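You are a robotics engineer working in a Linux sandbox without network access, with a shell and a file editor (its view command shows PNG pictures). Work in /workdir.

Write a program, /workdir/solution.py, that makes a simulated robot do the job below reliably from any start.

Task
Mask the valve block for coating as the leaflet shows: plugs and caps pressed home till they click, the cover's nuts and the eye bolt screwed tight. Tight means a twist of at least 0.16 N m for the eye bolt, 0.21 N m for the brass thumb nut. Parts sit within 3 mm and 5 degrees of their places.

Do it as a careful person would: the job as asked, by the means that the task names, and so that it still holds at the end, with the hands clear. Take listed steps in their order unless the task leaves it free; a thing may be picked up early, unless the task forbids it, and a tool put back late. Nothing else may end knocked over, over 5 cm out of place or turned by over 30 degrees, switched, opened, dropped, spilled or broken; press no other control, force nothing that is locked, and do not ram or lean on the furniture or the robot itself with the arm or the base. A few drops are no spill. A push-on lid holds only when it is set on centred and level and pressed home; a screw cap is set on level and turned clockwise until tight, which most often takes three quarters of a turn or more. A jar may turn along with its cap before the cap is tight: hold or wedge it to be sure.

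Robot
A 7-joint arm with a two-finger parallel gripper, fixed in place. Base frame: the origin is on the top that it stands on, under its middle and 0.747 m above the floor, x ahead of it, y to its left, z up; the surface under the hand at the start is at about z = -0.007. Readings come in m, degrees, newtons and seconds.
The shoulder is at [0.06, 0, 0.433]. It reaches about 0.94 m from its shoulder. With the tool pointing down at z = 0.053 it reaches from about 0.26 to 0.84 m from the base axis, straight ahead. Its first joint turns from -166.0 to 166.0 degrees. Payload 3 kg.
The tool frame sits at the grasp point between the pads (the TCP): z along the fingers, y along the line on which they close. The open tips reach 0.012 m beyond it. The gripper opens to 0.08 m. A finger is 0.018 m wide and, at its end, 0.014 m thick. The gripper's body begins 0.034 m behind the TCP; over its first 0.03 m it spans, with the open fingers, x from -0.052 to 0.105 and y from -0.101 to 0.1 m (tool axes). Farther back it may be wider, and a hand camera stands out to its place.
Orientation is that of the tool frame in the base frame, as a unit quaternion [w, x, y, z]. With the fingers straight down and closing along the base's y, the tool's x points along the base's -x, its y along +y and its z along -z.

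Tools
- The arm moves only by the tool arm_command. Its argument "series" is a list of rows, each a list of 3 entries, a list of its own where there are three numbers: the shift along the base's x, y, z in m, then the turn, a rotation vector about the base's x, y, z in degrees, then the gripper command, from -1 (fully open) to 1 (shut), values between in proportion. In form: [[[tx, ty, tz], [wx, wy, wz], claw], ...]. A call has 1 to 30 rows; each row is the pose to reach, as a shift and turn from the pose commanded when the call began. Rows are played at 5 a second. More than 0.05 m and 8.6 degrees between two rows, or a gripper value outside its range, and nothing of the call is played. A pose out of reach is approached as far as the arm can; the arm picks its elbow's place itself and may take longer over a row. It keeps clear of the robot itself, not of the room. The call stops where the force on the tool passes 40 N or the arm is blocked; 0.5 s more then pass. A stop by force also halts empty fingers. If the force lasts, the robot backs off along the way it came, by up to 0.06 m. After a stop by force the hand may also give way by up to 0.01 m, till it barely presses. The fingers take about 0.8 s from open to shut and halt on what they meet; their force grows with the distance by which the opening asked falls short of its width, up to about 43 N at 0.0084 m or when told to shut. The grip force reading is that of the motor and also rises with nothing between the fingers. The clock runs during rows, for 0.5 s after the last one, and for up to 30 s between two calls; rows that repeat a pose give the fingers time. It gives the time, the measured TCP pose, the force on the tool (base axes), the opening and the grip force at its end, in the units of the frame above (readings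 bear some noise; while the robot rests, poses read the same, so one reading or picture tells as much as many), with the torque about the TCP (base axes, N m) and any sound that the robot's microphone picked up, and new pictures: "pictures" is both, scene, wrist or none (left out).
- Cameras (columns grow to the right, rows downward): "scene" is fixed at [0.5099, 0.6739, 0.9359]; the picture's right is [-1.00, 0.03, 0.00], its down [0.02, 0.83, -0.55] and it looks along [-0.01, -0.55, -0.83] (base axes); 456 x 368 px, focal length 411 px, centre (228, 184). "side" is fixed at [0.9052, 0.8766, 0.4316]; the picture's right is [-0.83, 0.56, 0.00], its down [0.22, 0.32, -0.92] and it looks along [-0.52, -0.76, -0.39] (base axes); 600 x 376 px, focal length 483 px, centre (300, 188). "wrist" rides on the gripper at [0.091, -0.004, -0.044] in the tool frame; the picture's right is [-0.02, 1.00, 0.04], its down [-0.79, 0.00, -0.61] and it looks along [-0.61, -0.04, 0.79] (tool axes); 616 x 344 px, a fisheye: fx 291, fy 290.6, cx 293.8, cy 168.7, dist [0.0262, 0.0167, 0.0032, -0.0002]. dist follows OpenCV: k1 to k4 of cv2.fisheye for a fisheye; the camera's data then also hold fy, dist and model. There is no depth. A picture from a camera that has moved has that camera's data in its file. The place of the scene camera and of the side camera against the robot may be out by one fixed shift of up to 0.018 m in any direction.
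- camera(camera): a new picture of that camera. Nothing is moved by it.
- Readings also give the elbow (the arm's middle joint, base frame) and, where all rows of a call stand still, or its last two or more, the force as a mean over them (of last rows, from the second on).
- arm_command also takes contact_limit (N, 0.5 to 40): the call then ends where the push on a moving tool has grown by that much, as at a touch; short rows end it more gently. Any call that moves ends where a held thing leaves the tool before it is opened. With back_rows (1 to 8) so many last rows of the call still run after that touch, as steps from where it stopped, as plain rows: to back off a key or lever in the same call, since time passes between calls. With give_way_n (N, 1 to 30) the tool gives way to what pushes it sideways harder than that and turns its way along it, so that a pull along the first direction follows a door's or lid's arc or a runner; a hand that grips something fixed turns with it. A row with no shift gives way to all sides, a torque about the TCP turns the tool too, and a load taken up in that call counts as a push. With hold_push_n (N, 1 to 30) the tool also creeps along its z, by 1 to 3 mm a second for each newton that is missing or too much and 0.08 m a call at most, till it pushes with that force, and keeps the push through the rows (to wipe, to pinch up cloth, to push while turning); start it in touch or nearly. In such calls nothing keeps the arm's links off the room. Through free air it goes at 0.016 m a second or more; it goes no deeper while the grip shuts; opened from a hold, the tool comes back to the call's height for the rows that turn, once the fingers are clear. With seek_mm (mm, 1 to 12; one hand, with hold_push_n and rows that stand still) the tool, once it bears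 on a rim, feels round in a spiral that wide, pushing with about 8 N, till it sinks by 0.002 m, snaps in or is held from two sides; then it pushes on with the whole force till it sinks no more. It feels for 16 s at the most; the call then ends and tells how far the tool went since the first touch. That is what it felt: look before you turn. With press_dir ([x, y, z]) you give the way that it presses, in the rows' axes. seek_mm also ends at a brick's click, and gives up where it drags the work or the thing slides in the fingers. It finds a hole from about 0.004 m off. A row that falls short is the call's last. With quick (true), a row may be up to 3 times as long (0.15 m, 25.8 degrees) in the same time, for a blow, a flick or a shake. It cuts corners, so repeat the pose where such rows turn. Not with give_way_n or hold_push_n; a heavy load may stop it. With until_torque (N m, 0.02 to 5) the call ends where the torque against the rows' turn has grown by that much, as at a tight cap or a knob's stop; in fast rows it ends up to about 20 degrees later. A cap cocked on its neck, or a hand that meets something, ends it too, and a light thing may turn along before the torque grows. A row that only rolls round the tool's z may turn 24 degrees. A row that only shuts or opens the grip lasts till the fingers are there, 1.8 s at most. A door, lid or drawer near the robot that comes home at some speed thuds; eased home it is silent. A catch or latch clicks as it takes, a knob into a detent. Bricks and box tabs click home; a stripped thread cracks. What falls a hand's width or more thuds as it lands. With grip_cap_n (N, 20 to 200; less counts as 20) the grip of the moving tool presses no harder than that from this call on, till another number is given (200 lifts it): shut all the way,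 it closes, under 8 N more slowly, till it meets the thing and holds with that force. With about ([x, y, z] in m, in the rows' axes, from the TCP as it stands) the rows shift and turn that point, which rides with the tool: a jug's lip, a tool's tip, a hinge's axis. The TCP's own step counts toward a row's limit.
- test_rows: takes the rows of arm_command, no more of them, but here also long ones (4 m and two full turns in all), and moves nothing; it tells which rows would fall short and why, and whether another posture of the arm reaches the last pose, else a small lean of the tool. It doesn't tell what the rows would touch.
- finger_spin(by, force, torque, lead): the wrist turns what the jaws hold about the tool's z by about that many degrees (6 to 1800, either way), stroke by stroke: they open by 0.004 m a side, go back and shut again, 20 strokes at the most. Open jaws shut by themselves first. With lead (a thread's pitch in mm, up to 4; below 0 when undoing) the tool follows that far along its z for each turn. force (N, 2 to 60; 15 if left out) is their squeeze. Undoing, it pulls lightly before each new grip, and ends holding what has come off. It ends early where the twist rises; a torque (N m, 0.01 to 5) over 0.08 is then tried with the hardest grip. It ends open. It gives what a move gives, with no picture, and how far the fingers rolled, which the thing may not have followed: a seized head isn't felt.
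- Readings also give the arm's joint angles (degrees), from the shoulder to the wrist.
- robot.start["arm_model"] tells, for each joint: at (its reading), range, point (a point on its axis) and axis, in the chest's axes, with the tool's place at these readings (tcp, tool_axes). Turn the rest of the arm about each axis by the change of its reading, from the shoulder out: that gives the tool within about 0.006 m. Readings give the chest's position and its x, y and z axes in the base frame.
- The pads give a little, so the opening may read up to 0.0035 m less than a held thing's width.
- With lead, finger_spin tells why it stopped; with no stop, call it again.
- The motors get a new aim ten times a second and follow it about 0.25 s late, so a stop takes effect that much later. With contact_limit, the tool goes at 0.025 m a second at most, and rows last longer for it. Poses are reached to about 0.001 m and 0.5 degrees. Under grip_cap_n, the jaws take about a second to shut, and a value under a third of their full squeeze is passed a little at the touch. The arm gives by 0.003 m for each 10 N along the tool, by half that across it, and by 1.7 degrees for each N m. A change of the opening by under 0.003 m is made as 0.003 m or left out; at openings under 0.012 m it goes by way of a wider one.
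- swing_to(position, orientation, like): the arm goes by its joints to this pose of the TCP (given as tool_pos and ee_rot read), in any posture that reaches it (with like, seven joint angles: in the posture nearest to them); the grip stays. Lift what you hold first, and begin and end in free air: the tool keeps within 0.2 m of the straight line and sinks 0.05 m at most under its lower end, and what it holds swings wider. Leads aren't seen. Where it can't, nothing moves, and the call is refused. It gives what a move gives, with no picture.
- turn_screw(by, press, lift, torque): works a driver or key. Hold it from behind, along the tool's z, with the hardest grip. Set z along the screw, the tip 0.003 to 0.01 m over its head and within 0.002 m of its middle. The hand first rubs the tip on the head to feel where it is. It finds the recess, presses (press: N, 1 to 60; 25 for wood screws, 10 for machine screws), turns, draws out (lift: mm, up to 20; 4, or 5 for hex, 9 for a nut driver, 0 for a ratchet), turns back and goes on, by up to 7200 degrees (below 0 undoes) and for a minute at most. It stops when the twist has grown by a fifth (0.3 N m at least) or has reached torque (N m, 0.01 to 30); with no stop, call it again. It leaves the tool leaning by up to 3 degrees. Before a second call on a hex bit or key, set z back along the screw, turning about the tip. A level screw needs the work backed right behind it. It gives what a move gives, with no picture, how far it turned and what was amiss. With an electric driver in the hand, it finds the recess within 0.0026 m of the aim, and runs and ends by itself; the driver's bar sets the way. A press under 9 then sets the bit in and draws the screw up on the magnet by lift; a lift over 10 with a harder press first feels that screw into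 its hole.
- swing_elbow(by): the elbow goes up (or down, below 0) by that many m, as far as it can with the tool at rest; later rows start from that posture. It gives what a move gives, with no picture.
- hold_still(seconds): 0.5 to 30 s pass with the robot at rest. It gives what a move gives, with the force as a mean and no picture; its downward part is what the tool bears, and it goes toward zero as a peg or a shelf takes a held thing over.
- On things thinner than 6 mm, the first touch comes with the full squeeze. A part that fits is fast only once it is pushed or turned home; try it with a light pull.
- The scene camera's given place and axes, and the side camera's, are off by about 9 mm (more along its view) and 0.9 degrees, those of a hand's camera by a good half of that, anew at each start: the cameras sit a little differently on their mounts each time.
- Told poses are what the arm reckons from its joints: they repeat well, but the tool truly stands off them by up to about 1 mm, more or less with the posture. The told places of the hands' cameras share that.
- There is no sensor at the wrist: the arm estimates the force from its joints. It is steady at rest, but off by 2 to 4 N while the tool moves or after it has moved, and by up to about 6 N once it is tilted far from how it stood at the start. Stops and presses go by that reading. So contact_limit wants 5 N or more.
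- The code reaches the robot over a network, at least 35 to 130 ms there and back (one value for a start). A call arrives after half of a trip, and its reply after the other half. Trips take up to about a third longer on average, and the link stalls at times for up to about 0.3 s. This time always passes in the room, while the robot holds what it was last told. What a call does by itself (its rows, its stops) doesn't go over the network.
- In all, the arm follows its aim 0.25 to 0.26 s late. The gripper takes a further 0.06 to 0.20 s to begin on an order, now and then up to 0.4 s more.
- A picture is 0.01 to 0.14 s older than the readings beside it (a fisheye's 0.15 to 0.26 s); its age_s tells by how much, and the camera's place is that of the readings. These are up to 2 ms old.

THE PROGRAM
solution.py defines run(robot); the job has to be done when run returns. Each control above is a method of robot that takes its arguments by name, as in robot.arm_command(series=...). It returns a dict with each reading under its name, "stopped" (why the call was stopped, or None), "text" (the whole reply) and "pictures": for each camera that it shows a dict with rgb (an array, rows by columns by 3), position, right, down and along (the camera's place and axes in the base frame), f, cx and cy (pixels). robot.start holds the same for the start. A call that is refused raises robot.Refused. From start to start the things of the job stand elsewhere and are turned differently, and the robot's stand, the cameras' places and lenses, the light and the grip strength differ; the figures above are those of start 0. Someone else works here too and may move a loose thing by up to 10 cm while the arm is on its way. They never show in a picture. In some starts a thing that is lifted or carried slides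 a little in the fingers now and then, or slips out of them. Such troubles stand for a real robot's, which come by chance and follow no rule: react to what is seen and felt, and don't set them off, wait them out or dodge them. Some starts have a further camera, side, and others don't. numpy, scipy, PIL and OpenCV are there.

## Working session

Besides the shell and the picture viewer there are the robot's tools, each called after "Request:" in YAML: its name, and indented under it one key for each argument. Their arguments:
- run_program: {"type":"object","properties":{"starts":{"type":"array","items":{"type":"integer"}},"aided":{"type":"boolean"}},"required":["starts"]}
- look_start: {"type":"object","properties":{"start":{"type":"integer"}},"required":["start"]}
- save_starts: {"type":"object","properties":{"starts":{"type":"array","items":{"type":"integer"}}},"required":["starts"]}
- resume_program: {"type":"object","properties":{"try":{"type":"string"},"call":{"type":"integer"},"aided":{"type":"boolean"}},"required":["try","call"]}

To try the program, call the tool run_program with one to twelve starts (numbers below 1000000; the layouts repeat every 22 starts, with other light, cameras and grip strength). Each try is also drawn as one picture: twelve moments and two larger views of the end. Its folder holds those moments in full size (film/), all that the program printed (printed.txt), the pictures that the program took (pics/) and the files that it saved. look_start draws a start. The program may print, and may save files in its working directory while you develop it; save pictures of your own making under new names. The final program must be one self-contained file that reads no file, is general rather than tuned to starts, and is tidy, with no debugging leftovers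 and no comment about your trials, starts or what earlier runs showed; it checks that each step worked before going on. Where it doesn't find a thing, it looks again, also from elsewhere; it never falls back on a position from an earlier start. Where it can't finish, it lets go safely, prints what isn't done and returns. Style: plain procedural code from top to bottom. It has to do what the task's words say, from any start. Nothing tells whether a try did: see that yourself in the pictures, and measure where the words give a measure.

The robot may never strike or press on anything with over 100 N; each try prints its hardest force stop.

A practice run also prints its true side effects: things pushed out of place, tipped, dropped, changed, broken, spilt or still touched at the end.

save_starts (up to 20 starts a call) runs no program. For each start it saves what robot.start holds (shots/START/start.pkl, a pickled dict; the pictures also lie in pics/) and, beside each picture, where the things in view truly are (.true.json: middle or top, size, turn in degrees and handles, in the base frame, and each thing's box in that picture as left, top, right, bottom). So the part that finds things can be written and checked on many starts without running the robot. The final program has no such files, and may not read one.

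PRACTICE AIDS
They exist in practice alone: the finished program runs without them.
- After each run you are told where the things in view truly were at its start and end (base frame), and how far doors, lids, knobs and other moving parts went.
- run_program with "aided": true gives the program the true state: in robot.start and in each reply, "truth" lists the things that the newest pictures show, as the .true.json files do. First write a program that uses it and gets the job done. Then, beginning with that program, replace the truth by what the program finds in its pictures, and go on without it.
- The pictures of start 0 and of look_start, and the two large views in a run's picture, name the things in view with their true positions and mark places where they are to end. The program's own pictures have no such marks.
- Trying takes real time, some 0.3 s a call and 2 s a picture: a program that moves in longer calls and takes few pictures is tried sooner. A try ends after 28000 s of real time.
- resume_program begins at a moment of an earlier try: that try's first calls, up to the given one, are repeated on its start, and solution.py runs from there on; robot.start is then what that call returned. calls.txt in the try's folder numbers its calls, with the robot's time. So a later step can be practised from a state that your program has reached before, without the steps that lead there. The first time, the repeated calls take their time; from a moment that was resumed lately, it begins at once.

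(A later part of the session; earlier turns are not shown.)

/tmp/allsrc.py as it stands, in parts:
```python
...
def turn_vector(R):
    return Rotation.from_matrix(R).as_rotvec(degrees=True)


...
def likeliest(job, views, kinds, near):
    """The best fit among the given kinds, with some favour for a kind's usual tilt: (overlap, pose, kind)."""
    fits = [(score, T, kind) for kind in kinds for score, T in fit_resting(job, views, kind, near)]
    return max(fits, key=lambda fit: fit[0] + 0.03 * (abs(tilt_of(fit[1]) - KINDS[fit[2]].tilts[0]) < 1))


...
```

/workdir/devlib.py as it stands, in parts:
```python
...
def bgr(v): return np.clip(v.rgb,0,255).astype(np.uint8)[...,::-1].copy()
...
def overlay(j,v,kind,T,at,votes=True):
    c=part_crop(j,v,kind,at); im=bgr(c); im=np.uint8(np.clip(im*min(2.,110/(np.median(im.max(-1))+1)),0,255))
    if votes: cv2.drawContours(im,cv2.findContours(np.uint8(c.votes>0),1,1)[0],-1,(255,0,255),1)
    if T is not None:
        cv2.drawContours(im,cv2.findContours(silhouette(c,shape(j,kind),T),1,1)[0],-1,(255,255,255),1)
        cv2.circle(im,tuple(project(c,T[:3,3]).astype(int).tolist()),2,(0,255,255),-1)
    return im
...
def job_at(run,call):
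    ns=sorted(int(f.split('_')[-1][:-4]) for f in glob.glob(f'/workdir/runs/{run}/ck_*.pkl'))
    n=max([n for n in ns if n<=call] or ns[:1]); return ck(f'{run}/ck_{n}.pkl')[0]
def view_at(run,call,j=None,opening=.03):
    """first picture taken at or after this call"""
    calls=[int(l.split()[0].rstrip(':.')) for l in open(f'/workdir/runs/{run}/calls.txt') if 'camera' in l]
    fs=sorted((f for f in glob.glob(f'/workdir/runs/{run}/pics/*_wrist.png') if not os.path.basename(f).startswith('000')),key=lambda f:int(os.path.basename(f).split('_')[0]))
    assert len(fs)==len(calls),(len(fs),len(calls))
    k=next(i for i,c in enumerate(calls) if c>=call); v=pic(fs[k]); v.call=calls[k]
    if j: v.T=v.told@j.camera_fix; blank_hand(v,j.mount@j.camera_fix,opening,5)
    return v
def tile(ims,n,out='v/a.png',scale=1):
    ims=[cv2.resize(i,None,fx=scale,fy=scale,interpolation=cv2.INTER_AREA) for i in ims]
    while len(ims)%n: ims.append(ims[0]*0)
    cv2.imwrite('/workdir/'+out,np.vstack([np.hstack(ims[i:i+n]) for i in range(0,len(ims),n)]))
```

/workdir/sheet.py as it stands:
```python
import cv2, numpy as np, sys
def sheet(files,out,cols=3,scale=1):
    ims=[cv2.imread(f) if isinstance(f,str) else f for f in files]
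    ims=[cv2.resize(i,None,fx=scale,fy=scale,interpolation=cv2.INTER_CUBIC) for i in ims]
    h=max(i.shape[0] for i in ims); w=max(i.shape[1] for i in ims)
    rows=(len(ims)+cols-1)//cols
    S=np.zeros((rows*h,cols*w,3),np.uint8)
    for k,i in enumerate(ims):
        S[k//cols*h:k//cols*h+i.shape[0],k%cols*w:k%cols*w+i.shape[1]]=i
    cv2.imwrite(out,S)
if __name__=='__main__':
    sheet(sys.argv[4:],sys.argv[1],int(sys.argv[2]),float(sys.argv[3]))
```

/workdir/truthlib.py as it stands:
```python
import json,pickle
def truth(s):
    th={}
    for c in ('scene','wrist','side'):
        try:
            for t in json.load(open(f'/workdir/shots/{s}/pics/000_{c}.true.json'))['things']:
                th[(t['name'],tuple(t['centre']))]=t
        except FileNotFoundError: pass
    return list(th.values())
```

```bash
cd /workdir && cat src/m_handle.py src/n_fasten.py src/o_main.py
```

```text
# ---------------------------------------------------------------- taking, laying and setting parts

def sink(job, T, limit, step=0.004):
    """Goes slowly to a pose, or till the tool touches something; gives the height left to go."""
    move(job, T, step, contact_limit=limit)
    return job.tool[2, 3] - T[2, 3]


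def rise(job, by=HOVER):
    reply = move(job, shifted(job.aim, UP * by), 0.012)
    if reply['stopped']:
        raise Trouble(f'the hand could not rise: {reply["stopped"]}')


def check_held(job):
    if job.opening < 0.004:
        raise Trouble(f'the {job.held.kind} is not between the fingers')


def grip(job, kind):
    if kind == 'cap':
        set_fingers(job, grip_width(job, kind) - 0.0035, 20)
    else:
        set_fingers(job, 0, 200 if kind in ('cover', 'nut') else 20)


def grip_lightly(job):
    """A soft cap goes onto its stud only while it is round, so it is gripped anew till it is barely squeezed."""
    width = grip_width(job, 'cap')
    for attempt in range(10):
        if attempt:
            set_fingers(job, width + 0.006)
        set_fingers(job, width - 0.0012 - 0.0002 * (attempt % 3))
        stay(job, 1)
        if job.squeeze > 1.5 and job.opening > width - 0.0017 - 0.0001 * attempt:
            return


def seen_again(job, view, part):
    """A part's pose as a view shows it now, if it still lies about as it did."""
    def placed(p):
        return pose(turn('z', p[2]), part.at + [p[0], p[1], 0]) @ shifted(part.T, -part.at)

    refined = by_its_holes(job, view, part.kind, part.T) if part.kind == 'cover' else None
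    if refined is not None:
        return refined
    shows_turn = part.kind == 'cover' or 20 < tilt_of(part.T) < 150
    score, p = refit(job, view, part.kind, placed, [0.001, 0.001, 3 * shows_turn])
    if length(p[:2]) > 0.006 or abs(p[2]) > 12 or not (score is None or is_good_fit(part.kind, score + 0.1)):
        update_parts(job, view)
        raise Trouble(f'the {part.kind} no longer lies as it did')
    return placed(p)


def pick(job, part, way, lightly=False):
    """Takes a part and lifts it, after a last look at it."""
    set_fingers(job, way.opening)
    travel(job, way.above, way.q)
    view, in_hand = look(job), inverse(way.T) @ part.T
    if part.seat:
        check_standing(job, view, part)
    T = way.T if part.seat else seen_again(job, view, part) @ inverse(in_hand)
    approach(job, T)
    job.held, job.rest_turn, part.seat = part, T[:3, :3], None
    job.in_hand = shifted(in_hand, to_local(job.tool, T[:3, 3]) * [1, 0, 1])
    if lightly:
        grip_lightly(job)
    else:
        grip(job, part.kind)
    rise(job)
    check_held(job)


def let_go(job, seat=None):
    """Opens the fingers, notes where the part is left, and lifts the hand clear."""
    part, T = job.held, job.tool @ job.in_hand
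    if seat:
        T[:3, 3] = seat_pose(job, seat)[:3, 3]
    set_fingers(job, job.opening + 0.009)
    job.held, part.seat, part.T, part.at = None, seat, T, middle_of(job, part.kind, T)
    rise(job)


def lay_down(job, seat=None):
    way = way_to_lay(job, seat)
    travel(job, way.above, way.q)
    check_held(job)
    sink(job, way.T, 7)
    let_go(job)


def make_room(job, part):
    """Lays the nearest loose neighbour of a part elsewhere, or else draws the block away from it."""
    def room(block):
        gap = box_distance(block_body(job), to_base(job.block, to_local(block, part.at)))
        return min(gap - 0.07, room_to_work(job, block))

    for other in sorted(job.parts, key=lambda other: length(other.at - part.at)):
        if other is not part and not other.seat and length(other.at - part.at) < 0.13:
            inspect(job, other)
            way = way_to_shift(job, other)
            if way:
                pick(job, other, way)
                return lay_down(job)
    if on_block(job, part.at):
        raise Trouble(f'the hand cannot get at the {part.kind}')
    draw_block(job, room)


def take_for(job, part, seat):
    """Gets a part into the hand with a grip that suits its seat. On the way it may have to be
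    turned over, or laid where the hand can take it so."""
    for _ in range(7):
        fitting = way_to_fit(job, part, seat)
        if fitting and not needs_turning(part.kind, part.T):
            return pick(job, part, fitting, lightly=part.kind == 'cap')
        way = fitting or way_to_shift(job, part)
        if way:
            pick(job, part, way)
            job.rest_turn = righted(job) if fitting else job.rest_turn
            lay_down(job, seat)
        else:
            make_room(job, part)
        inspect(job, part)
    raise Trouble(f'the {part.kind} will not lie so that it can be fitted')


def cap_slide(job):
    """How far the held cap has slid up in the fingers, by its outline in the hand camera's picture."""
    T, slides = job.tool @ job.in_hand, np.arange(-0.006, 0.0145, 0.0005)
    crop = part_crop(job, look(job), 'cap', middle_of(job, 'cap', T))
    masks = [silhouette(crop, shape(job, 'cap'), shifted(T, UP * by)) > 0 for by in slides]
    best = np.argmax([outline_match(crop, mask) + crop.votes[mask].sum() / mask.sum() for mask in masks])
    if crop.votes[masks[best]].sum() <= 0:
        raise Trouble('the cap is not to be seen between the fingers')
    return slides[best]


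def slip_over_stud(job, T, depth):
    """Lowers a cap over its stud. Its grip is too light to feel a miss, which shows as a slide instead."""
    slide = cap_slide(job)
    approach(job, shifted(T, UP * (depth + 0.004 - slide)))
    move(job, shifted(T, UP * (depth - 0.009 - slide)), 0.002)
    if cap_slide(job) - slide > max(0.6 * (T[2, 3] + depth - slide - job.tool[2, 3]), 0.002):
        raise Trouble('the cap does not go onto its stud')
    move(job, shifted(T, UP * 0.003), 0.003)


def feel_into_seat(job, T, depth):
    """Lowers the held part into its seat, and feels around for it if the part bears on the rim.
    The eye bolt tips easily in the fingers, so with it that is a last resort."""
    part, opening, enough = job.held, job.opening, np.clip(0.004, 0.35 * depth, 0.6 * depth)
    approach(job, shifted(T, UP * (depth + 0.008)))
    left = sink(job, T, 8, 0.002)
    if left > enough and (part.kind != 'eye bolt' or part.failures > 1):
        stay(job, 5, hold_push_n=8, seek_mm=4, press_dir=[0, 0, -1])
        left = sink(job, shifted(job.aim, UP * (T - job.aim)[2, 3]), 8, 0.002)
    if left > enough or abs(job.opening - opening) > 0.003:
        raise Trouble(f'the {part.kind} does not go into its place')


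def set_in(job, seat):
    """Carries the held part to its seat, lowers it in and lets go."""
    way = way_to_seat(job, job.held, seat, job.in_hand, -LEAST_GAP)
    if way is None:
        raise Trouble(f'the {seat.kind} cannot be brought to its place in this grip')
    travel(job, way.above, way.q)
    check_held(job)
    depth = job.size * (seat.rim - seat.at[2])
    job.clicked = False
    if seat.kind == 'cap':
        slip_over_stud(job, way.T, depth)
    else:
        feel_into_seat(job, way.T, depth)
    let_go(job, seat)


# ---------------------------------------------------------------- pressing and screwing home

THREAD_PITCH = 0.00125


def check_standing(job, view, part):
    """Makes sure that a view shows the part's colour where its head should be."""
    crop = part_crop(job, view, part.kind, part.at)
    head = silhouette(crop, shape(job, part.kind)[-1:], part.T) > 0
    if np.sum(crop.votes[head] > 0) < 0.6 * np.sum(crop.free[head]):
        part.seat = None
        raise Trouble(f'the {part.kind} is not seen to stand in its place')


def home_pose(job, part):
    return shifted(part.T, UP * (job.block[2, 3] + job.size * ORDER[part.kind][1] - part.T[2, 3]))


def press_home(job, part):
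    """Presses on a plug or cap with the shut fingers, harder each time, till it clicks; then once more, lightly."""
    top = to_base(home_pose(job, part), UP * height_of(job, part.kind))
    heading, pitch = (v.ravel() for v in np.meshgrid(np.arange(0, 360, 15.0), [0, -15, 15, -30]))
    R = tool_turn(heading, pitch)
    tips = np.c_[0.009 * np.sign(pitch), 0 * pitch, 0 * pitch + TIP]
    way = first(from_overhead(job, part, pose(R, top - np.einsum('nij,nj->ni', R, tips)), 0, np.abs(pitch) / 5))
    if way is None:
        raise Trouble(f'the hand cannot get over the {part.kind}')
    travel(job, way.above, way.q)
    set_fingers(job, 0)
    check_standing(job, look(job), part)
    for force in (20, 28, 35):
        if job.clicked:
            break
        approach(job, shifted(way.T, UP * 0.005))
        sink(job, shifted(way.T, -UP * 0.01), force, 0.001)
        if job.clicked:
            rise(job, 0.002)
            sink(job, shifted(way.T, -UP * 0.005), 12, 0.001)
        rise(job)
    if not job.clicked:
        raise Trouble(f'the {part.kind} does not click home')


def roll(job, way, angle, sinking, **options):
    """Rolls the upright tool clockwise by an angle; gives the reason if it was stopped."""
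    start, count = bearing(job.aim[:, 0]), int(abs(angle) / 23) + 1
    rows = [[[0, 0, float(-share * sinking)], [0, 0, float(-share * angle)], job.claw]
            for share in np.arange(1, count + 1) / count]
    aim = pose(turn('z', -angle) @ job.aim[:3, :3], job.aim[:3, 3] - UP * sinking)
    stopped = call(job, 'arm_command', aim, series=rows, **options)['stopped']
    way.rolled += angle / 2 + wrapped(start - bearing(job.aim[:, 0]) - angle / 2)
    return stopped


def room_to_roll(job, part, way, sense):
    """How far the things around let the open hand roll from a grip, clockwise (1) or back (-1)."""
    solids = obstacles(job, part)
    for angle in range(5, 365, 5):
        if hand_clearance(job, way.T @ pose(turn('z', sense * angle)), way.opening, solids) < 0.0025:
            return angle - 5
    return np.inf


def free_roll(job, way, q, sense):
    """How much farther the hand can roll in a posture, clockwise (1) or back (-1)."""
    return max(min(way.room[sense] - sense * way.rolled, abs(job.limits[6, max(sense, 0)] - q[6]) - 15), 0)


def way_to_screw(job, part):
    """The upright grip on a nut or the eye bolt that allows the longest strokes."""
    is_nut, home = part.kind == 'nut', home_pose(job, part)
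    spins = range(0, 360, 20) if is_nut else (90, 270)
    grips = [shifted(home @ grasp(job, part.kind, 0, spin), UP * (0.002 if is_nut else 0.015)) for spin in spins]
    ways = list(islice(from_overhead(job, part, grips, grip_width(job, part.kind) + 0.009), 6))
    for way in ways:
        way.rolled, way.room = 0, {sense: room_to_roll(job, part, way, sense) for sense in (1, -1)}
        way.sweep = sum(free_roll(job, way, way.q, sense) for sense in (1, -1))
    way = max(ways, key=lambda other: min(other.sweep, 230) - other.cost, default=None)
    if way is None or way.sweep < (40 if is_nut else 125):
        raise Trouble(f'the hand has no room to turn the {part.kind}')
    return way


def wind_back(job, part, way, needed):
    """Centres the open hand and, if it cannot roll on by the angle needed, rolls it back.
    For the eye bolt it goes back by half a turn, so that the fingers meet the ring's faces again."""
    centred = way.T @ pose(turn('z', way.rolled))
    if not np.allclose(job.aim[:2], centred[:2], atol=1e-5):
        move(job, centred, 0.004)
    if free_roll(job, way, job.q, 1) < needed:
        back = min(free_roll(job, way, job.q, -1), 300 if part.kind == 'nut' else 180)
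        if roll(job, way, -back, (job.aim - way.T)[2, 3]):
            raise Trouble(f'the hand met something beside the {part.kind}')


def stroke(job, part, way, angle):
    """Turns a part clockwise in one grip, by up to an angle, or till the twist is well over that of a
    tight one. Gives the reason if it was stopped, and the opening before and after."""
    is_nut = part.kind == 'nut'
    wind_back(job, part, way, way.sweep / 2 if is_nut else max(way.sweep / 2 - 90, 10))
    start, ahead = way.rolled, min(free_roll(job, way, job.q, 1), angle)
    before = set_fingers(job, 0, 200 if is_nut else 20)['opening']
    if before < 0.004:
        part.seat = None
    if part.seat is None or ahead < 5:
        raise Trouble(f'the fingers get no hold to turn the {part.kind}')
    stopped = roll(job, way, ahead, THREAD_PITCH * ahead / 360, until_torque=(3 if is_nut else 2) * TIGHT[part.kind])
    after = job.opening
    set_fingers(job, way.opening)
    part.turned += way.rolled - start
    part.T = part.T @ pose(turn('z', start - way.rolled))
    return stopped, before, after


def wind(job, part, way, angle):
    """Turns a nut by an angle, stroke by stroke, or till a stroke is stopped."""
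    goal, stopped = part.turned + angle, None
    while part.turned < goal - 5 and not stopped:
        stopped = stroke(job, part, way, max(goal - part.turned, 45))[0]


def bears_twist(job, part, way):
    """Whether a nut withstands the twist at which it counts as tight."""
    wind_back(job, part, way, 35)
    start = bearing(job.aim[:, 0])
    reply = call(job, 'finger_spin', by=35, force=60, torque=TIGHT[part.kind], lead=1000 * THREAD_PITCH)
    job.aim = job.tool
    way.rolled += wrapped(start - bearing(job.aim[:, 0]))
    return 'torque' in str(reply['stopped'])


def tighten_nut(job, part, way):
    """Runs a nut down till it has twice borne the twist. Brisk strokes, in which the fingers slip
    over it, draw it tighter than that."""
    wind(job, part, way, 5.7 * 360 - part.turned)
    proofs = 0
    for _ in range(14):
        wind(job, part, way, 120)
        if proofs == 2:
            return True
        proofs += bears_twist(job, part, way)
    return False


def tighten_eye_bolt(job, part, way):
    """Turns the eye bolt till the twist ends a stroke, and its ring stands so fast that it pries the fingers apart."""
    thickness, angle = np.inf, 180
    for _ in range(45):
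        stopped, before, after = stroke(job, part, way, angle)
        thickness = min(thickness, before, after)
        pried = after > thickness + 0.0006
        if (pried and 'torque' in str(stopped)) or after > thickness + 0.002:
            return True
        angle = 25 if pried else 180
    return False


def screw_home(job, part):
    way = way_to_screw(job, part)
    travel(job, way.above, way.q)
    set_fingers(job, way.opening)
    if part.kind == 'nut' and not part.turned:
        check_standing(job, look(job), part)
    approach(job, way.T)
    tight = tighten_nut(job, part, way) if part.kind == 'nut' else tighten_eye_bolt(job, part, way)
    rise(job)
    if not tight:
        raise Trouble(f'the {part.kind} does not come tight')
    if part.turned < 4 * 360:
        raise Trouble(f'the {part.kind} binds before it is down')


# ---------------------------------------------------------------- the job

def difficulty(job, part, seat):
    return min([cost for _, cost in fitting_grasps(job, part, part.T, seat)], default=np.inf)


def bring_to_seat(job, part):
    """Sets a part into the open seat that is hardest to get at, if need be by way of the easiest."""
    seats = [seat for seat in job.seats if seat.kind == part.kind]
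    costs = [difficulty(job, part, seat) for seat in seats]
    stages = [seats[np.argmax(costs)]]
    if min(costs) < max(costs) == np.inf:
        stages = [seats[np.argmin(costs)]] + (stages if tilt_of(part.T) > 20 else [])
    for seat in stages:
        take_for(job, part, seat)
        set_in(job, seat)
    part.failures = part.turned = 0


def fasten(job, part):
    if part.kind in TIGHT:
        screw_home(job, part)
    elif part.kind != 'cover':
        press_home(job, part)
    part.T = home_pose(job, part)
    job.filled.add(part.seat.hole)
    job.seats.remove(part.seat)


def free_the_hand(job):
    """Gets the hand clear and empty, looks where a part may have fallen, and how things stand on the block."""
    carried, (x, y, _) = job.held, to_local(job.block, job.tool[:3, 3])
    for _ in range(3):
        try:
            rise(job, max(job.block[2, 3] + 0.07 - job.tool[2, 3], 0.002))
            if job.held and job.opening < 0.004:
                job.parts.remove(job.held)
                job.held = None
            if job.held:
                lay_down(job)
            if carried:
                update_parts(job, overview(job, x, y, UP, 0.3))
            return check_block(job)
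        except Trouble as trouble:
            print(f'While freeing the hand: {trouble}.')
            job.failed_postures.append(job.goal)
            carried = None
    raise Trouble('the hand cannot be freed')


def fit_next(job):
    """Fits one more part, of the kind that is next in the order."""
    kind = job.seats[0].kind
    for _ in range(10):
        part = find_part(job, kind)
        try:
            if not part.seat or (part.failures > 1 and not part.turned):
                bring_to_seat(job, part)
            return fasten(job, part)
        except Trouble as trouble:
            print(f'Trying again, since {trouble}.')
            part.failures += 1
            job.failed_postures.append(job.goal)
            free_the_hand(job)
    raise Trouble(f'no try with a {kind} has worked')


def do_the_job(job):
    try:
        survey(job)
    except Trouble as trouble:
        print(f'Looking over the bench again, since {trouble}.')
        job.failed_postures.append(job.goal)
        survey(job)
    for _ in range(2):
        if room_to_work(job, job.block) < 0.013:
            draw_block(job, lambda block: room_to_work(job, block))
    fit_next(job)
    while job.seats:
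        free_the_hand(job)
        fit_next(job)
    put_block_back(job)


def run(robot):
    job = new_job(robot)
    try:
        do_the_job(job)
    except (Trouble, TimeUp) as trouble:
        print(f'Stopped, since {trouble}. Not fitted: {", ".join(seat.kind for seat in job.seats) or "nothing"}.')
    job.deadline = np.inf
    try:
        if job.held:
            lay_down(job)
        rise(job)
    except Trouble as trouble:
        print(f'The hand stays where it is, since {trouble}.')
```

```bash
cd /workdir && cat devlib.py dev_tail.py ed.py V.py S.sh Q.sh build.sh
```

```text
import glob,pickle,sys,time,os,json
import numpy as np, cv2
from sheet import sheet
from truthlib import truth
np.set_printoptions(precision=4,suppress=True,linewidth=200)
_src=''.join(open(f).read() for f in sorted(glob.glob('/workdir/src/*.py')))
open('/tmp/allsrc.py','w').write(_src)
exec(compile(_src,'/tmp/allsrc.py','exec'))
def rpose(r): return pose(Rotation.from_quat(r['ee_rot'],scalar_first=True).as_matrix(),r['tool_pos'])
def lookout(s):
    st,log=pickle.load(open(glob.glob(f'/workdir/runs/00[5-7]_start{s}/log.pkl')[0],'rb'))
    vs=[]
    for r,p in log:
        v=make_view(p); blank_hand(v,inverse(rpose(r))@v.told,.08,25); vs.append(v)
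    return vs
def show(log): return np.clip(np.exp(log)-8,0,255).astype(np.uint8)[...,::-1].copy()
def gray(a,lo,hi): return cv2.cvtColor(np.clip((a-lo)/(hi-lo)*255,0,255).astype(np.uint8),cv2.COLOR_GRAY2BGR)
def pic(f):
    p=json.load(open(f.replace('.png','.json'))); p['rgb']=cv2.imread(f)[...,::-1]
    for k in('position','right','down','along','dist'):
        if k in p:p[k]=np.array(p[k])
    return make_view(p)
def drawbox(im,v,b,col=(0,255,0)):
    import itertools
    C=np.array(list(itertools.product((-1,1),repeat=3)))
    for a in C:
        for c in C:
            if (a!=c).sum()==1:
                P=to_base(b.T,np.linspace(a,c,8)*b.half); cv2.polylines(im,[np.round(project(v,P)*8).astype(np.int32)],False,col,1,cv2.LINE_AA,3)
def bgr(v): return np.clip(v.rgb,0,255).astype(np.uint8)[...,::-1].copy()
def fat(d):
    v=Record(**d); v.rgb=v.rgb.astype(np.float32); v.log=np.log(cv2.GaussianBlur(v.rgb,(0,0),.6)+8); v.free=v.free.astype(np.float32); return v
def loadrun(d):
    job,views,close=pickle.load(open(d+'/log.pkl','rb'))
    return job,[fat(v) for v in views],[(p,fat(a),fat(b)) for p,a,b in close]
def overlay(j,v,kind,T,at,votes=True):
    c=part_crop(j,v,kind,at); im=bgr(c); im=np.uint8(np.clip(im*min(2.,110/(np.median(im.max(-1))+1)),0,255))
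    if votes: cv2.drawContours(im,cv2.findContours(np.uint8(c.votes>0),1,1)[0],-1,(255,0,255),1)
    if T is not None:
        cv2.drawContours(im,cv2.findContours(silhouette(c,shape(j,kind),T),1,1)[0],-1,(255,255,255),1)
        cv2.circle(im,tuple(project(c,T[:3,3]).astype(int).tolist()),2,(0,255,255),-1)
    return im
NAMES={'red':'red','blu':'blue','gre':'green','yel':'cap','bra':'nut','eye':'eye bolt','fla':'cover'}
def text(im,t,y=14): cv2.putText(im,t,(3,y),0,.45,(255,255,255),1); return im
class Unp(pickle.Unpickler):
    def find_class(s,m,n): return Record if n in('Record','SimpleNamespace') else super().find_class(m,n)
def ck(p): return Unp(open('/workdir/runs/'+p,'rb')).load()
def job_at(run,call):
    ns=sorted(int(f.split('_')[-1][:-4]) for f in glob.glob(f'/workdir/runs/{run}/ck_*.pkl'))
    n=max([n for n in ns if n<=call] or ns[:1]); return ck(f'{run}/ck_{n}.pkl')[0]
def view_at(run,call,j=None,opening=.03):
    """first picture taken at or after this call"""
    calls=[int(l.split()[0].rstrip(':.')) for l in open(f'/workdir/runs/{run}/calls.txt') if 'camera' in l]
    fs=sorted((f for f in glob.glob(f'/workdir/runs/{run}/pics/*_wrist.png') if not os.path.basename(f).startswith('000')),key=lambda f:int(os.path.basename(f).split('_')[0]))
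    assert len(fs)==len(calls),(len(fs),len(calls))
    k=next(i for i,c in enumerate(calls) if c>=call); v=pic(fs[k]); v.call=calls[k]
    if j: v.T=v.told@j.camera_fix; blank_hand(v,j.mount@j.camera_fix,opening,5)
    return v
def tile(ims,n,out='v/a.png',scale=1):
    ims=[cv2.resize(i,None,fx=scale,fy=scale,interpolation=cv2.INTER_AREA) for i in ims]
    while len(ims)%n: ims.append(ims[0]*0)
    cv2.imwrite('/workdir/'+out,np.vstack([np.hstack(ims[i:i+n]) for i in range(0,len(ims),n)]))

# ---- dev harness
import pickle,time,copy,sys,os
np.set_printoptions(precision=4,suppress=True,linewidth=200)
class Logged:
    def __init__(s,robot,n=0):
        s.r=robot; s.start=robot.start; s.Refused=robot.Refused; s.n=n; s.f=open('log.txt','w',buffering=1); s.last=None; s.t=0
    def __getattr__(s,name):
        def f(**a):
            b={k:v for k,v in a.items() if k not in('series','position','orientation','like')}
            if 'series' in a: b['rows']=(len(a['series']),np.round(np.array(a['series'][-1][0])*1000,1).tolist(),round(float(length(a['series'][-1][1])),1),round(a['series'][-1][2],2))
            try: r=getattr(s.r,name)(**a)
            except s.Refused as e:
                print('REFUSED',name,b,e,file=s.f); raise
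            assert s.t<4500 and s.n<6000
            s.n+=1; s.last=r; s.t=r.get('time_s',s.t)
            if name=='camera': return r
            extra=[l for l in r['text'].split('\n') if l.split(':')[0] not in('time_s','tool_pos','ee_rot','wrist_force','mean force','wrist_torque','opening','gripper_force','joint angles','elbow','chest position','chest axes',"joints allow a turn about the tool's z of")]
            if name=='hold_still' and not extra: return r
            if 'like' in a: b=dict(q=np.round(r['joint angles']).astype(int).tolist(),dq=int(np.abs(np.array(a['like'])-r['joint angles']).max()),err=round(1000*float(length(np.array(a['position'])-r['tool_pos'])),1))
            print(s.n,r['time_s'],name[:5],b,r['tool_pos'],'F',r['wrist_force'],'M',r['wrist_torque'][2],'o',r['opening'],r['gripper_force'],*extra,file=s.f)
            return r
        return f
def say(job,*a): print('   #',*a,file=job.robot.f)
def checkpoint(job,**more):
    r=job.robot; job.robot=None
    pickle.dump((job,more),open(f'ck_{r.n}.pkl','wb')); job.robot=r; say(job,'checkpoint',r.n)
class Unp(pickle.Unpickler):
    def find_class(s,m,n): return Record if n in('Record','SimpleNamespace') else super().find_class(m,n)
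import types
Record.__reduce__=lambda s:(types.SimpleNamespace,(),vars(s))
def restore(robot,path):
    job,more=Unp(open('/workdir/runs/'+path,'rb')).load(); job.robot=Logged(robot,int(path.split('_')[-1][:-4])); take_readings(job,robot.start); job.deadline=job.time+900; return job,more
def true_near(job,at):
    r=job.robot.camera(camera='wrist'); T=r.get('truth') or []
    T=T['things'] if isinstance(T,dict) else T
    if T:
        t=min((t for t in T if t['size'][0]<.11),key=lambda t:length(np.array(t['centre'])-at)); say(job,'TRUE',t['name'],t['centre'],'tilt',t.get('tilt'),'yaw',t.get('yaw'),'blk',(to_local(job.block,t['centre'])*1000).round(1)); return t
def spy(name,show):
    f=globals()[name]
    def g(job,*a,**k):
        try: r=f(job,*a,**k)
        except Trouble as e:
            if not getattr(e,'said',0): say(job,'TROUBLE in',name,e); e.said=1
            raise
        t=show(job,r,*a)
        if t is not None: say(job,name,*t)
        return r
    globals()[name]=g
R3=lambda v:np.round(v,3).tolist()
spy('likeliest',lambda j,r,v,*a:(len(v),r[2],round(r[0],2),'tilt',round(tilt_of(r[1])),R3(middle_of(j,r[2],r[1]))))
spy('mouth_darkness',lambda j,r,v,T,e:(round(r,2),'angle',round(angle_between(to_local(T,v.T[:3,3]),UP)),'call',j.robot.n))
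spy('refit',lambda j,r,*a:(r[0] and round(r[0],2),np.round(r[1]*[1000,1000,1],1)))
for n in ('search',): spy(n,lambda j,r,*a:())
spy('set_in',lambda j,r,*a:(r,))
def slim(v): return dict(vars(v),rgb=np.uint8(v.rgb),log=None,free=v.free>.5)
spy('by_its_holes',lambda j,r,v,k,T:(r is not None and ((r-T)[:2,3]*1000).round(1),))
for n in ('press_home','screw_home','bring_to_seat','free_the_hand','check_standing','find_part'): spy(n,lambda j,r,*a:None)
def truth_of(job,at):
    T=job.robot.last.get('truth') or []
    T=T['things'] if isinstance(T,dict) else T
    T=[t for t in T if t['size'][0]<.11]
    return min(T,key=lambda t:length(np.array(t['centre'])-at)) if T else None
def load_err(job):
    e=middle_of(job,job.held.kind,job.tool@job.in_hand); t=truth_of(job,e)
    return ('err',((t['centre']-e)@turn('z',bearing(job.tool[:,0]))*1000).round(1),t['tilt']) if t else ()
spy('cap_slide',lambda j,r:(round(r*1000,1),*load_err(j),j.opening,j.squeeze,'call',j.robot.n))
_fn=fit_next
def fit_next(job):
    checkpoint(job); say(job,'=====',job.seats[0].kind,job.robot.n,job.robot.t,time.strftime('%H:%M'))
    _fn(job)
_nj=new_job
def new_job(robot): return _nj(Logged(robot))
def blk_d(j,r):
    if r is None: return (None,)
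    D=inverse(j.block)@r; return ((D[:2,3]*1000).round(2),round(bearing(D[:,0]),2))

spy('block_by_holes',lambda j,r,v,g,s:(len(sight_holes(j,v,s,g)[0]),*blk_d(j,r)))
for n in ('inspect','pick','lay_down'): spy(n,lambda j,r,*a:None)
spy('stroke',lambda j,r,p,w,a:(round(p.turned),'sweep',round(w.sweep),'stop',r[1:]) if r[0] else None)
spy('make_room',lambda j,r,*a:())
spy('draw_block',lambda j,r,*a:(R3(j.block[:3,3]),round(bearing(j.block[:,0]),1),round(displacement(j,j.block),2)))
spy('bears_twist',lambda j,r,p,w:(round(p.turned),r))
spy('way_to_shift',lambda j,r,*a:())
spy('righted',lambda j,r:(round(angle_between(r@j.in_hand[:3,2],UP)),round(np.degrees(np.arcsin(-r[2,0])))))
def sub(f,a,b):
    import glob; f=glob.glob(f'/workdir/src/{f}_*.py')[0] if len(f)==1 else f
    s=open(f).read(); assert s.count(a)==1,(f,s.count(a),a); open(f,'w').write(s.replace(a,b))
def redef(f,name,new):
    import glob,re; f=glob.glob(f'/workdir/src/{f}_*.py')[0] if len(f)==1 else f
    s=open(f).read(); a=s.index(f'def {name}('); b=s.index('\n\n\n',a)+3
    open(f,'w').write(s[:a]+(new.strip('\n')+'\n\n\n' if new.strip() else '')+s[b:])
# V.py run:call ...  -> v/a.png
from devlib import *
ims=[]
for a in sys.argv[1:]:
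    if ':' in a: run,a=a.split(':')
    v=view_at(run,int(a)); ims.append(text(bgr(v),f'{run} {v.call}'))
tile(ims,min(len(ims),2 if len(ims)<5 else 3),scale=1 if len(ims)<5 else .75)
#!/bin/bash
# S.sh run : per-start summary of parts and troubles
for d in /workdir/runs/$1_start*; do echo; echo == $(basename $d); grep -n "=====\|TROUBLE\|# search" $d/log.txt | sed 's/: *# / /; s/; the commanded.*//; s/TROUBLE in //' | cut -c1-110 | awk '/=====/{printf "%s ",$3":"$(NF-2); next}{k=$0; sub(/^[0-9]+/,"",k); if(k!=last) printf "\n  L%s | ",$0; else printf "+"; last=k}'; done; echo
#!/bin/bash
# Q.sh run from to [width]: compact slice of log.txt by line numbers
sed -n "$2,$3p" /workdir/runs/$1/log.txt | grep -v " hold_" | sed "s/stops so far: [0-9]*, the hardest at [0-9]* N//; s/'//g; s/grip_cap_n/g/; s/contact_limit/cl/; s/until_torque/ut/; s/rows: //; s/arm_c //; s/the force on the tool changed by as much.*/touch/; s/; the commanded.*//; s/, / /g; s/\b0\.\([0-9]\)/.\1/g; s/^ *# /# /" | cut -c1-${4:-150}
#!/bin/bash
# usage: build.sh files...   -> solution.py
cd /workdir; cat "$@" > solution.py
```

```bash
cd /workdir && bash Q.sh 047_start145 425 450 130; echo; bash Q.sh 047_start149 678 694 130
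```

```text
469 741.9 swing {q: [35 22 4 142 -7 26 -85] dq: 0 err: .6} [.3931 .2789 .1293] F [.9 -1.8 1.2] M .04 o .0 33.9 
470 744.2 swing {q: [37 22 8 132 -21 44 -18] dq: 1 err: .8} [.3983 .3102 .1635] F [1.8 -2.4 -1.3] M .07 o .0 34.0 
# block_by_holes 3 [ .03 -.11] -.01
# checkpoint 472
# ===== cap 472 745.3 02:41
473 747.2 swing {q: [60 38 8 123 -25 39 -12] dq: 0 err: .6} [.2577 .4405 .0754] F [1.9 -.3 1.2] M .04 o .0 34.2 
# likeliest 1 cap .97 tilt 90 [.273 .385 .005]
476 751.4 swing {q: [60 35 4 128 -18 36 -100] dq: 1 err: .6} [.2681 .4053 .0774] F [1.5 -1.5 1.9] M .06 o .0 34.0 
477 754.2 swing {q: [58 32 2 133 -15 34 -186] dq: 1 err: .6} [.2777 .3695 .0804] F [1.9 -.4 -.9] M -.08 o .0 34.2 
# likeliest 2 cap .98 tilt 90 [.274 .385 .005]
# mouth_darkness .42 angle 130 call 479
480 756.8 {g: 200 (2 [0 0 0] .0 .22)} [.2776 .3694 .0802] F [1.9 -.4 -1.0] M -.08 o .031 .1 
481 759.6 swing {q: [60 30 1 136 60 26 -172] dq: 3 err: .6} [.2629 .3997 .0942] F [.9 -.2 .3] M .06 o .031 .1 
482 762.2 swing {q: [71 27 -8 139 141 21 -161] dq: 1 err: .6} [.2729 .3788 .1033] F [1.4 -2.7 -.7] M .14 o .031 .1 
483 763.2 swing {q: [71 36 -8 135 141 25 -161] dq: 1 err: .8} [.2741 .379 .0536] F [1.7 -1.8 -.2] M .2 o .031 .0 
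# refit .57 [ .3  1.  -2.1]
# TROUBLE in pick the cap no longer lies as it did
486 766.0 {(5 [.0 .0 51.6] .0 .22)} [.274 .3786 .1045] F [1.2 -2.4 -.9] M .13 o .031 .1 
487 768.7 swing {q: [50 25 4 136 56 31 -86] dq: 2 err: .5} [.3096 .3998 .1371] F [2.5 -.3 .2] M .16 o .031 .1 
488 771.2 swing {q: [36 22 9 132 -21 45 -18] dq: 0 err: .7} [.3985 .3114 .164] F [1.2 -.2 -1.5] M .03 o .031 .0 
# block_by_holes 3 [.16 .16] .05

# ===== cap 712 1114.9 02:46
713 1117.2 swing {q: [27 56 -3 88 -32 65 -34] dq: 0 err: .7} [.6372 .1675 .0714] F [-.1 1.4 .4] M .4 o .0 26.4 
# likeliest 1 cap .99 tilt 90 [.636 .136 .007]
716 1120.7 swing {q: [15 47 -2 104 4 25 -29] dq: 1 err: .5} [.6908 .1476 .0902] F [-.4 1.0 .1] M -.24 o .0 26.5 
717 1121.8 swing {q: [15 46 -2 113 3 21 -29] dq: 1 err: .2} [.6322 .1354 .0602] F [-.8 .0 1.1] M .01 o .0 26.7 
# likeliest 2 cap .98 tilt 90 [.636 .136 .007]
# mouth_darkness .67 angle 127 call 719
720 1124.6 {g: 200 (2 [0 0 0] .0 .2)} [.6324 .1354 .0601] F [-.7 .1 .9] M .0 o .032 .1 
721 1127.5 swing {q: [14 51 0 96 -3 47 -108] dq: 1 err: .6} [.6551 .1532 .0708] F [.0 .9 .4] M .08 o .032 .1 
722 1130.2 swing {q: [15 56 1 79 -7 72 -189] dq: 0 err: 1.0} [.6667 .1516 .1078] F [-.7 2.1 -.3] M .0 o .032 .1 
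723 1131.2 swing {q: [15 59 1 82 -8 68 -188] dq: 1 err: .9} [.6402 .138 .0561] F [-.7 2.2 .2] M .01 o .032 .0 
# refit .62 [-1.2 -.7  .5]
# TROUBLE in pick the cap no longer lies as it did
726 1134.2 {(5 [.0 .0 54.4] .0 .2)} [.6393 .1379 .1096] F [-.4 1.7 -.2] M .02 o .032 .2 
```

```bash
cd /workdir && cat > t28.py <<'EOF'
from devlib import *
ims=[]
for run,c0,c1,c2,at in (('047_start145',474,478,484,(.274,.385,.005)),('047_start149',714,718,724,(.636,.136,.007))):
    j=job_at(run,c0); at=np.array(at)
    vs=[view_at(run,c0,j,0),view_at(run,c1,j,0)]
    s,T,k=likeliest(j,vs,['cap'],at)
    v=view_at(run,c2,j,.031)
    ims+= [overlay(j,x,'cap',T,at) for x in vs+[v]]
    ims.append(cv2.resize(bgr(v)[:,130:474],(220,220)))
tile(ims,4,scale=1.4)
EOF
python3 t28.py
```

```text
(no output)
```

View /workdir/v/a.png

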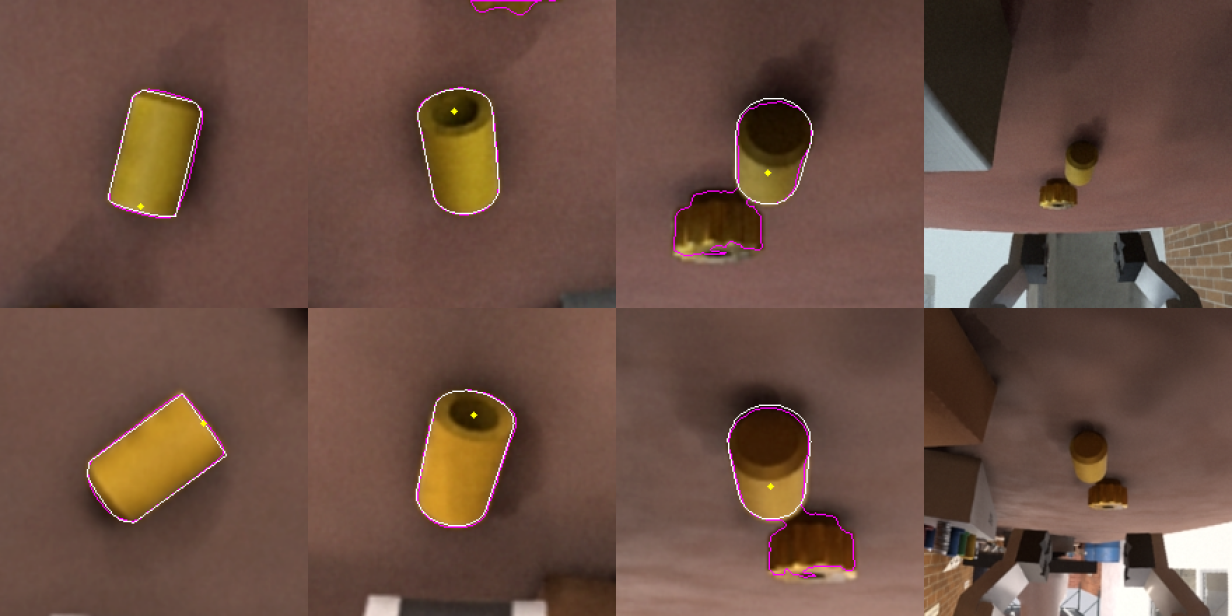

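```bash
cd /workdir && sed -n 415,835p runs/047_start148/log.txt | grep -n "#\|heard" | grep -v "checkpoint\|block_by" | sed 's/ *# / /' | cut -c1-130 | head -150
```

```text
7: ===== cap 467 759.0 02:42
10: likeliest 1 cap 0.88 tilt 90 [0.448, 0.237, 0.005]
14: likeliest 2 cap 0.88 tilt 90 [0.447, 0.237, 0.005]
15: mouth_darkness -0.03 angle 46 call 474
16: way_to_shift
20: refit 0.9 [ 0.4 -0.1 -1.1]
32: likeliest 1 cap 0.0 tilt 90 [0.416, 0.201, 0.005]
33: TROUBLE in inspect no cap is to be made out where one was seen
40: likeliest 1 cap 0.91 tilt 90 [0.227, 0.049, 0.005]
44: likeliest 2 cap 0.91 tilt 90 [0.227, 0.049, 0.005]
45: mouth_darkness -0.04 angle 43 call 501
46: way_to_shift
50: refit 0.92 [0.  0.2 1.6]
60: likeliest 1 cap 0.9 tilt 90 [0.336, 0.119, 0.005]
64: likeliest 2 cap 0.93 tilt 90 [0.335, 0.119, 0.005]
65: mouth_darkness -0.03 angle 37 call 519
69: refit 0.99 [-0.2 -0.  -0.9]
73: righted 8 -52
82: likeliest 1 cap 0.84 tilt 180 [0.34, 0.126, 0.009]
86: likeliest 2 cap 0.92 tilt 180 [0.34, 0.126, 0.009]
87: mouth_darkness -0.01 angle 129 call 539
91: refit 0.94 [-0.6 -0.4  0. ]
99: cap_slide 1.0 0.0146 1.2 call 551
103: cap_slide 1.0 0.0153 3.7 call 555
107: set_in None
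115:567 911.9 arm_c {'contact_limit': 28, 'rows': (16, [0.0, 0.0, -15.0], 0.0, 1.0)} [0.2767, 0.3356, 0.0754] F [0.2, 0.4, -1.1] M
125: ===== cap 575 923.8 02:44
128: likeliest 1 cap 0.87 tilt 90 [0.448, 0.25, 0.005]
132: likeliest 2 cap 0.88 tilt 90 [0.447, 0.25, 0.005]
133: mouth_darkness -0.1 angle 46 call 582
134: way_to_shift
138: refit 0.89 [-0.1  0.   1.2]
152: likeliest 1 cap 0.91 tilt 90 [0.335, 0.121, 0.005]
156: likeliest 2 cap 0.94 tilt 90 [0.336, 0.121, 0.005]
157: mouth_darkness -0.01 angle 40 call 604
161: refit 0.99 [-0.2  0.3 -0.5]
165: righted 7 -53
174: likeliest 1 cap 0.91 tilt 90 [0.33, 0.115, 0.005]
178: likeliest 2 cap 0.93 tilt 90 [0.329, 0.116, 0.005]
179: mouth_darkness -0.02 angle 40 call 624
183: refit 0.99 [-0.2 -0.1 -1.1]
187: righted 8 -52
196: likeliest 1 cap 0.0 tilt 90 [0.377, 0.169, 0.005]
197: TROUBLE in inspect no cap is to be made out where one was seen
204: likeliest 1 nut 0.87 tilt 0 [0.334, 0.007, 0.005]
209: likeliest 2 nut 0.88 tilt 0 [0.334, 0.007, 0.005]
210: by_its_holes [-0.3 -0.3]
214: likeliest 1 cap 0.9 tilt 90 [0.326, 0.131, 0.005]
217: likeliest 2 cap 0.92 tilt 90 [0.326, 0.131, 0.005]
218: mouth_darkness -0.02 angle 36 call 659
219: way_to_shift
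224: refit 0.92 [ 0.6 -0.2  1.7]
237: likeliest 1 nut 0.78 tilt 0 [0.403, 0.5, 0.005]
241: likeliest 2 nut 0.42 tilt 0 [0.427, 0.491, 0.005]
242: TROUBLE in inspect no cap is to be made out where one was seen
251: likeliest 1 nut 0.86 tilt 0 [0.52, 0.184, 0.005]
254: likeliest 2 nut 0.87 tilt 0 [0.52, 0.184, 0.005]
255: by_its_holes [-0.2 -0.5]
258: likeliest 1 cap 0.9 tilt 90 [0.576, 0.248, 0.005]
261: likeliest 2 cap 0.87 tilt 90 [0.576, 0.247, 0.005]
262: mouth_darkness 0.48 angle 132 call 699
263: way_to_shift
267: refit 0.86 [-0.4  0.5  1.9]
278: likeliest 1 cap 0.0 tilt 90 [0.457, 0.241, 0.005]
279: TROUBLE in inspect no cap is to be made out where one was seen
286: likeliest 1 nut 0.86 tilt 90 [0.57, 0.358, 0.01]
290: likeliest 2 nut 0.76 tilt 90 [0.569, 0.358, 0.01]
293: likeliest 1 cap 0.0 tilt 90 [0.377, 0.169, 0.005]
294: TROUBLE in inspect no cap is to be made out where one was seen
297: likeliest 1 cap 0.91 tilt 90 [0.326, 0.13, 0.005]
301: likeliest 2 cap 0.93 tilt 90 [0.325, 0.13, 0.005]
302: mouth_darkness -0.09 angle 37 call 735
303: way_to_shift
308: refit 0.93 [ 0.8 -0.6  0.2]
320: likeliest 1 cap 0.91 tilt 90 [0.455, 0.141, 0.005]
324: likeliest 2 cap 0.94 tilt 90 [0.455, 0.142, 0.005]
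325: mouth_darkness 0.03 angle 40 call 756
329: refit 0.99 [-0.5 -0.4  0.1]
333: righted 7 -53
342: likeliest 1 cap 0.83 tilt 180 [0.442, 0.161, 0.009]
345: likeliest 2 cap 0.92 tilt 180 [0.442, 0.162, 0.009]
346: mouth_darkness -0.02 angle 125 call 775
350: refit 0.97 [-1.1  0.   0. ]
376: cap_slide 0.5 0.0134 3.4 call 805
380: cap_slide 2.5 0.0143 6.9 call 809
384: set_in None
389:818 1270.1 arm_c {'contact_limit': 20, 'rows': (16, [0.0, 0.0, -15.0], 0.0, 1.0)} [0.3388, 0.2802, 0.0765] F [-1.4, 0.3, 4.5] 
399: ===== cap 826 1282.0 02:47
402: likeliest 1 cap 0.0 tilt 90 [0.456, 0.241, 0.005]
403: TROUBLE in inspect no cap is to be made out where one was seen
406: likeliest 1 nut 0.86 tilt 90 [0.574, 0.249, 0.01]
409: likeliest 2 nut 0.74 tilt 0 [0.574, 0.249, 0.005]
410: by_its_holes False
```

```bash
cd /workdir && bash Q.sh 047_start148 430 447 150;  bash Q.sh 047_start148 676 692 150; ls runs/047_start148 | grep -v ck_; python3 -c "
from devlib import *
j=job_at('047_start148',467); print(j.size,j.bench,j.block[:3,3],j.hues, turn_vector(j.camera_fix[:3,:3]), j.camera_fix[:3,3])
for p in j.parts: print(p.kind,p.at,p.trust,p.seat is not None)
"
```

```text
# way_to_shift
475 769.2 {g: 200 (2 [0 0 0] .0 .41)} [.4495 .2273 .0614] F [-.1 1.4 .4] M -.06 o .0239 .1 
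476 770.0 swing {q: [32 37 0 139 2 4 11] dq: 1 err: .3} [.4473 .2371 .0496] F [-.9 -.7 .7] M .07 o .0239 .1 
# refit .9 [ .4 -.1 -1.1]
479 773.5 {cl: 10 (9 [.4 -.1 -40.0] 1.1 .41)} [.4474 .2368 .0094] F [-.4 -.3 .5] M .19 o .0239 .0 
480 774.8 {g: 20 (2 [0 0 0] .0 .7)} [.4474 .2366 .0094] F [-.3 -.4 -.1] M .19 o .0092 22.6  stopped in row 2: the held thing left the tool
481 776.6 {(4 [.0 .0 40.0] .0 .7)} [.4472 .237 .0495] F [-1.7 1.9 -.1] M .1 o .0118 .1 
482 780.0 swing {q: [29 36 0 142 -3 1 -75] dq: 3 err: .3} [.4322 .2182 .0491] F [1.3 .2 1.5] M .18 o .0118 .1 
483 782.8 swing {q: [28 35 0 146 -10 -2 -161] dq: 8 err: .3} [.4154 .2017 .05] F [.1 -.8 .9] M .04 o .0118 .1 
484 785.5 {cl: 7 (11 [.0 .0 -40.0] .0 .7)} [.4155 .2017 .0101] F [-.5 -.3 .1] M .15 o .0118 .1 
485 786.7 {g: 200 (2 [0 0 0] .0 .48)} [.4155 .2017 .01] F [-.5 -.3 .1] M .12 o .0207 .0 
486 788.0 {(4 [.0 .0 40.0] .0 .48)} [.4153 .2018 .0493] F [.1 1.1 1.0] M .03 o .0207 .2 
487 790.8 swing {q: [30 34 -1 137 -5 18 -85] dq: 0 err: .5} [.4387 .2137 .0595] F [-1.7 -.2 .3] M .27 o .0207 .1 
488 793.4 swing {q: [32 34 -1 128 -4 38 -6] dq: 0 err: .6} [.4574 .2243 .087] F [-.9 .0 1.0] M .17 o .0207 .1 
# likeliest 1 cap .0 tilt 90 [.416 .201 .005]
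# TROUBLE in inspect no cap is to be made out where one was seen
# mouth_darkness .48 angle 132 call 699
# way_to_shift
700 1107.9 {g: 200 (2 [0 0 0] .0 .41)} [.5767 .2386 .083] F [-2.7 -.1 -.5] M .11 o .0238 .1 
701 1109.4 swing {q: [19 46 5 116 -12 19 21] dq: 0 err: .5} [.5766 .247 .0498] F [-.6 1.2 -.3] M .14 o .0238 .0 
# refit .86 [-.4  .5  1.9]
704 1112.9 {cl: 10 (9 [-.4 .5 -40.0] 1.9 .41)} [.5755 .2473 .0096] F [-.8 1.9 -.1] M .13 o .0238 .0 
705 1114.1 {g: 20 (2 [0 0 0] .0 .7)} [.5755 .2473 .0094] F [-.8 1.9 -.2] M .12 o .0091 22.4  stopped in row 2: the held thing left the tool
706 1116.0 {(4 [.0 .0 40.0] .0 .7)} [.5755 .2471 .0494] F [-1.2 .1 -.9] M .1 o .012 .0 
707 1118.0 swing {q: [28 38 1 137 -9 5 44] dq: 1 err: .5} [.4558 .2416 .0505] F [-.7 1.8 .0] M .11 o .012 .0 
708 1120.7 {cl: 7 (11 [.0 .0 -40.0] .0 .7)} [.456 .2416 .0102] F [.0 1.6 -.4] M .15 o .012 .1 
709 1121.9 {g: 200 (2 [0 0 0] .0 .48)} [.4559 .2415 .0101] F [.0 1.6 -.4] M .17 o .0211 .1 
710 1123.2 {(4 [.0 .0 40.0] .0 .48)} [.4553 .2415 .0499] F [-.9 1.6 -.1] M .02 o .0211 .1 
711 1124.4 swing {q: [28 37 2 130 -8 10 43] dq: 0 err: .5} [.5084 .2694 .0793] F [-2.7 -.8 .9] M .09 o .0211 .1 
712 1126.6 swing {q: [30 50 2 99 -7 71 -3] dq: 0 err: .3} [.489 .2562 .0702] F [-.2 1.4 .7] M .3 o .0211 .0 
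# likeliest 1 cap .0 tilt 90 [.457 .241 .005]
calls.txt
film
film.png
log.txt
pics
printed.txt
solution.py
1.0190784559082973 -0.003299390165166491 [0.2982 0.2975 0.0363] {'red': (1.0, -0.2), 'blue': (-0.42, 0.47), 'green': (-0.54, -0.47), 'yellow': (0.28, -1.08), 'grey': array([ 0.0713, -0.0413], dtype=float32), 'bench': array([ 0.285 , -0.4958], dtype=float32)} [-0.0808  0.4417 -0.3822] [0.0038 0.0015 0.0057]
red [0.3746 0.383  0.044 ] 4 True
blue [0.3072 0.3076 0.044 ] 4 True
blue [0.3001 0.3591 0.044 ] 4 True
cap [0.3344 0.0086 0.0067] 4 False
cap [0.2277 0.0508 0.0067] 4 False
cap [0.5203 0.1865 0.0067] 3 False
cap [0.4474 0.2367 0.0067] 4 False
cover [0.4645 0.0317 0.0067] 2 False
green [0.3521 0.3578 0.044 ] 4 True
cap [0.569  0.3572 0.0067] 4 False
eye bolt [0.4685 0.3358 0.0067] 4 False
red [0.3296 0.3326 0.044 ] 4 True
blue [0.3816 0.3312 0.044 ] 4 True
green [0.3592 0.3064 0.044 ] 4 True
cap [0.5766 0.2461 0.0067] 2 False
```

Request:
save_starts:
  starts: [148]

```text
shots/148: start.pkl, pics/000_scene.true.json, pics/000_wrist.true.json, pics/000_side.true.json
```

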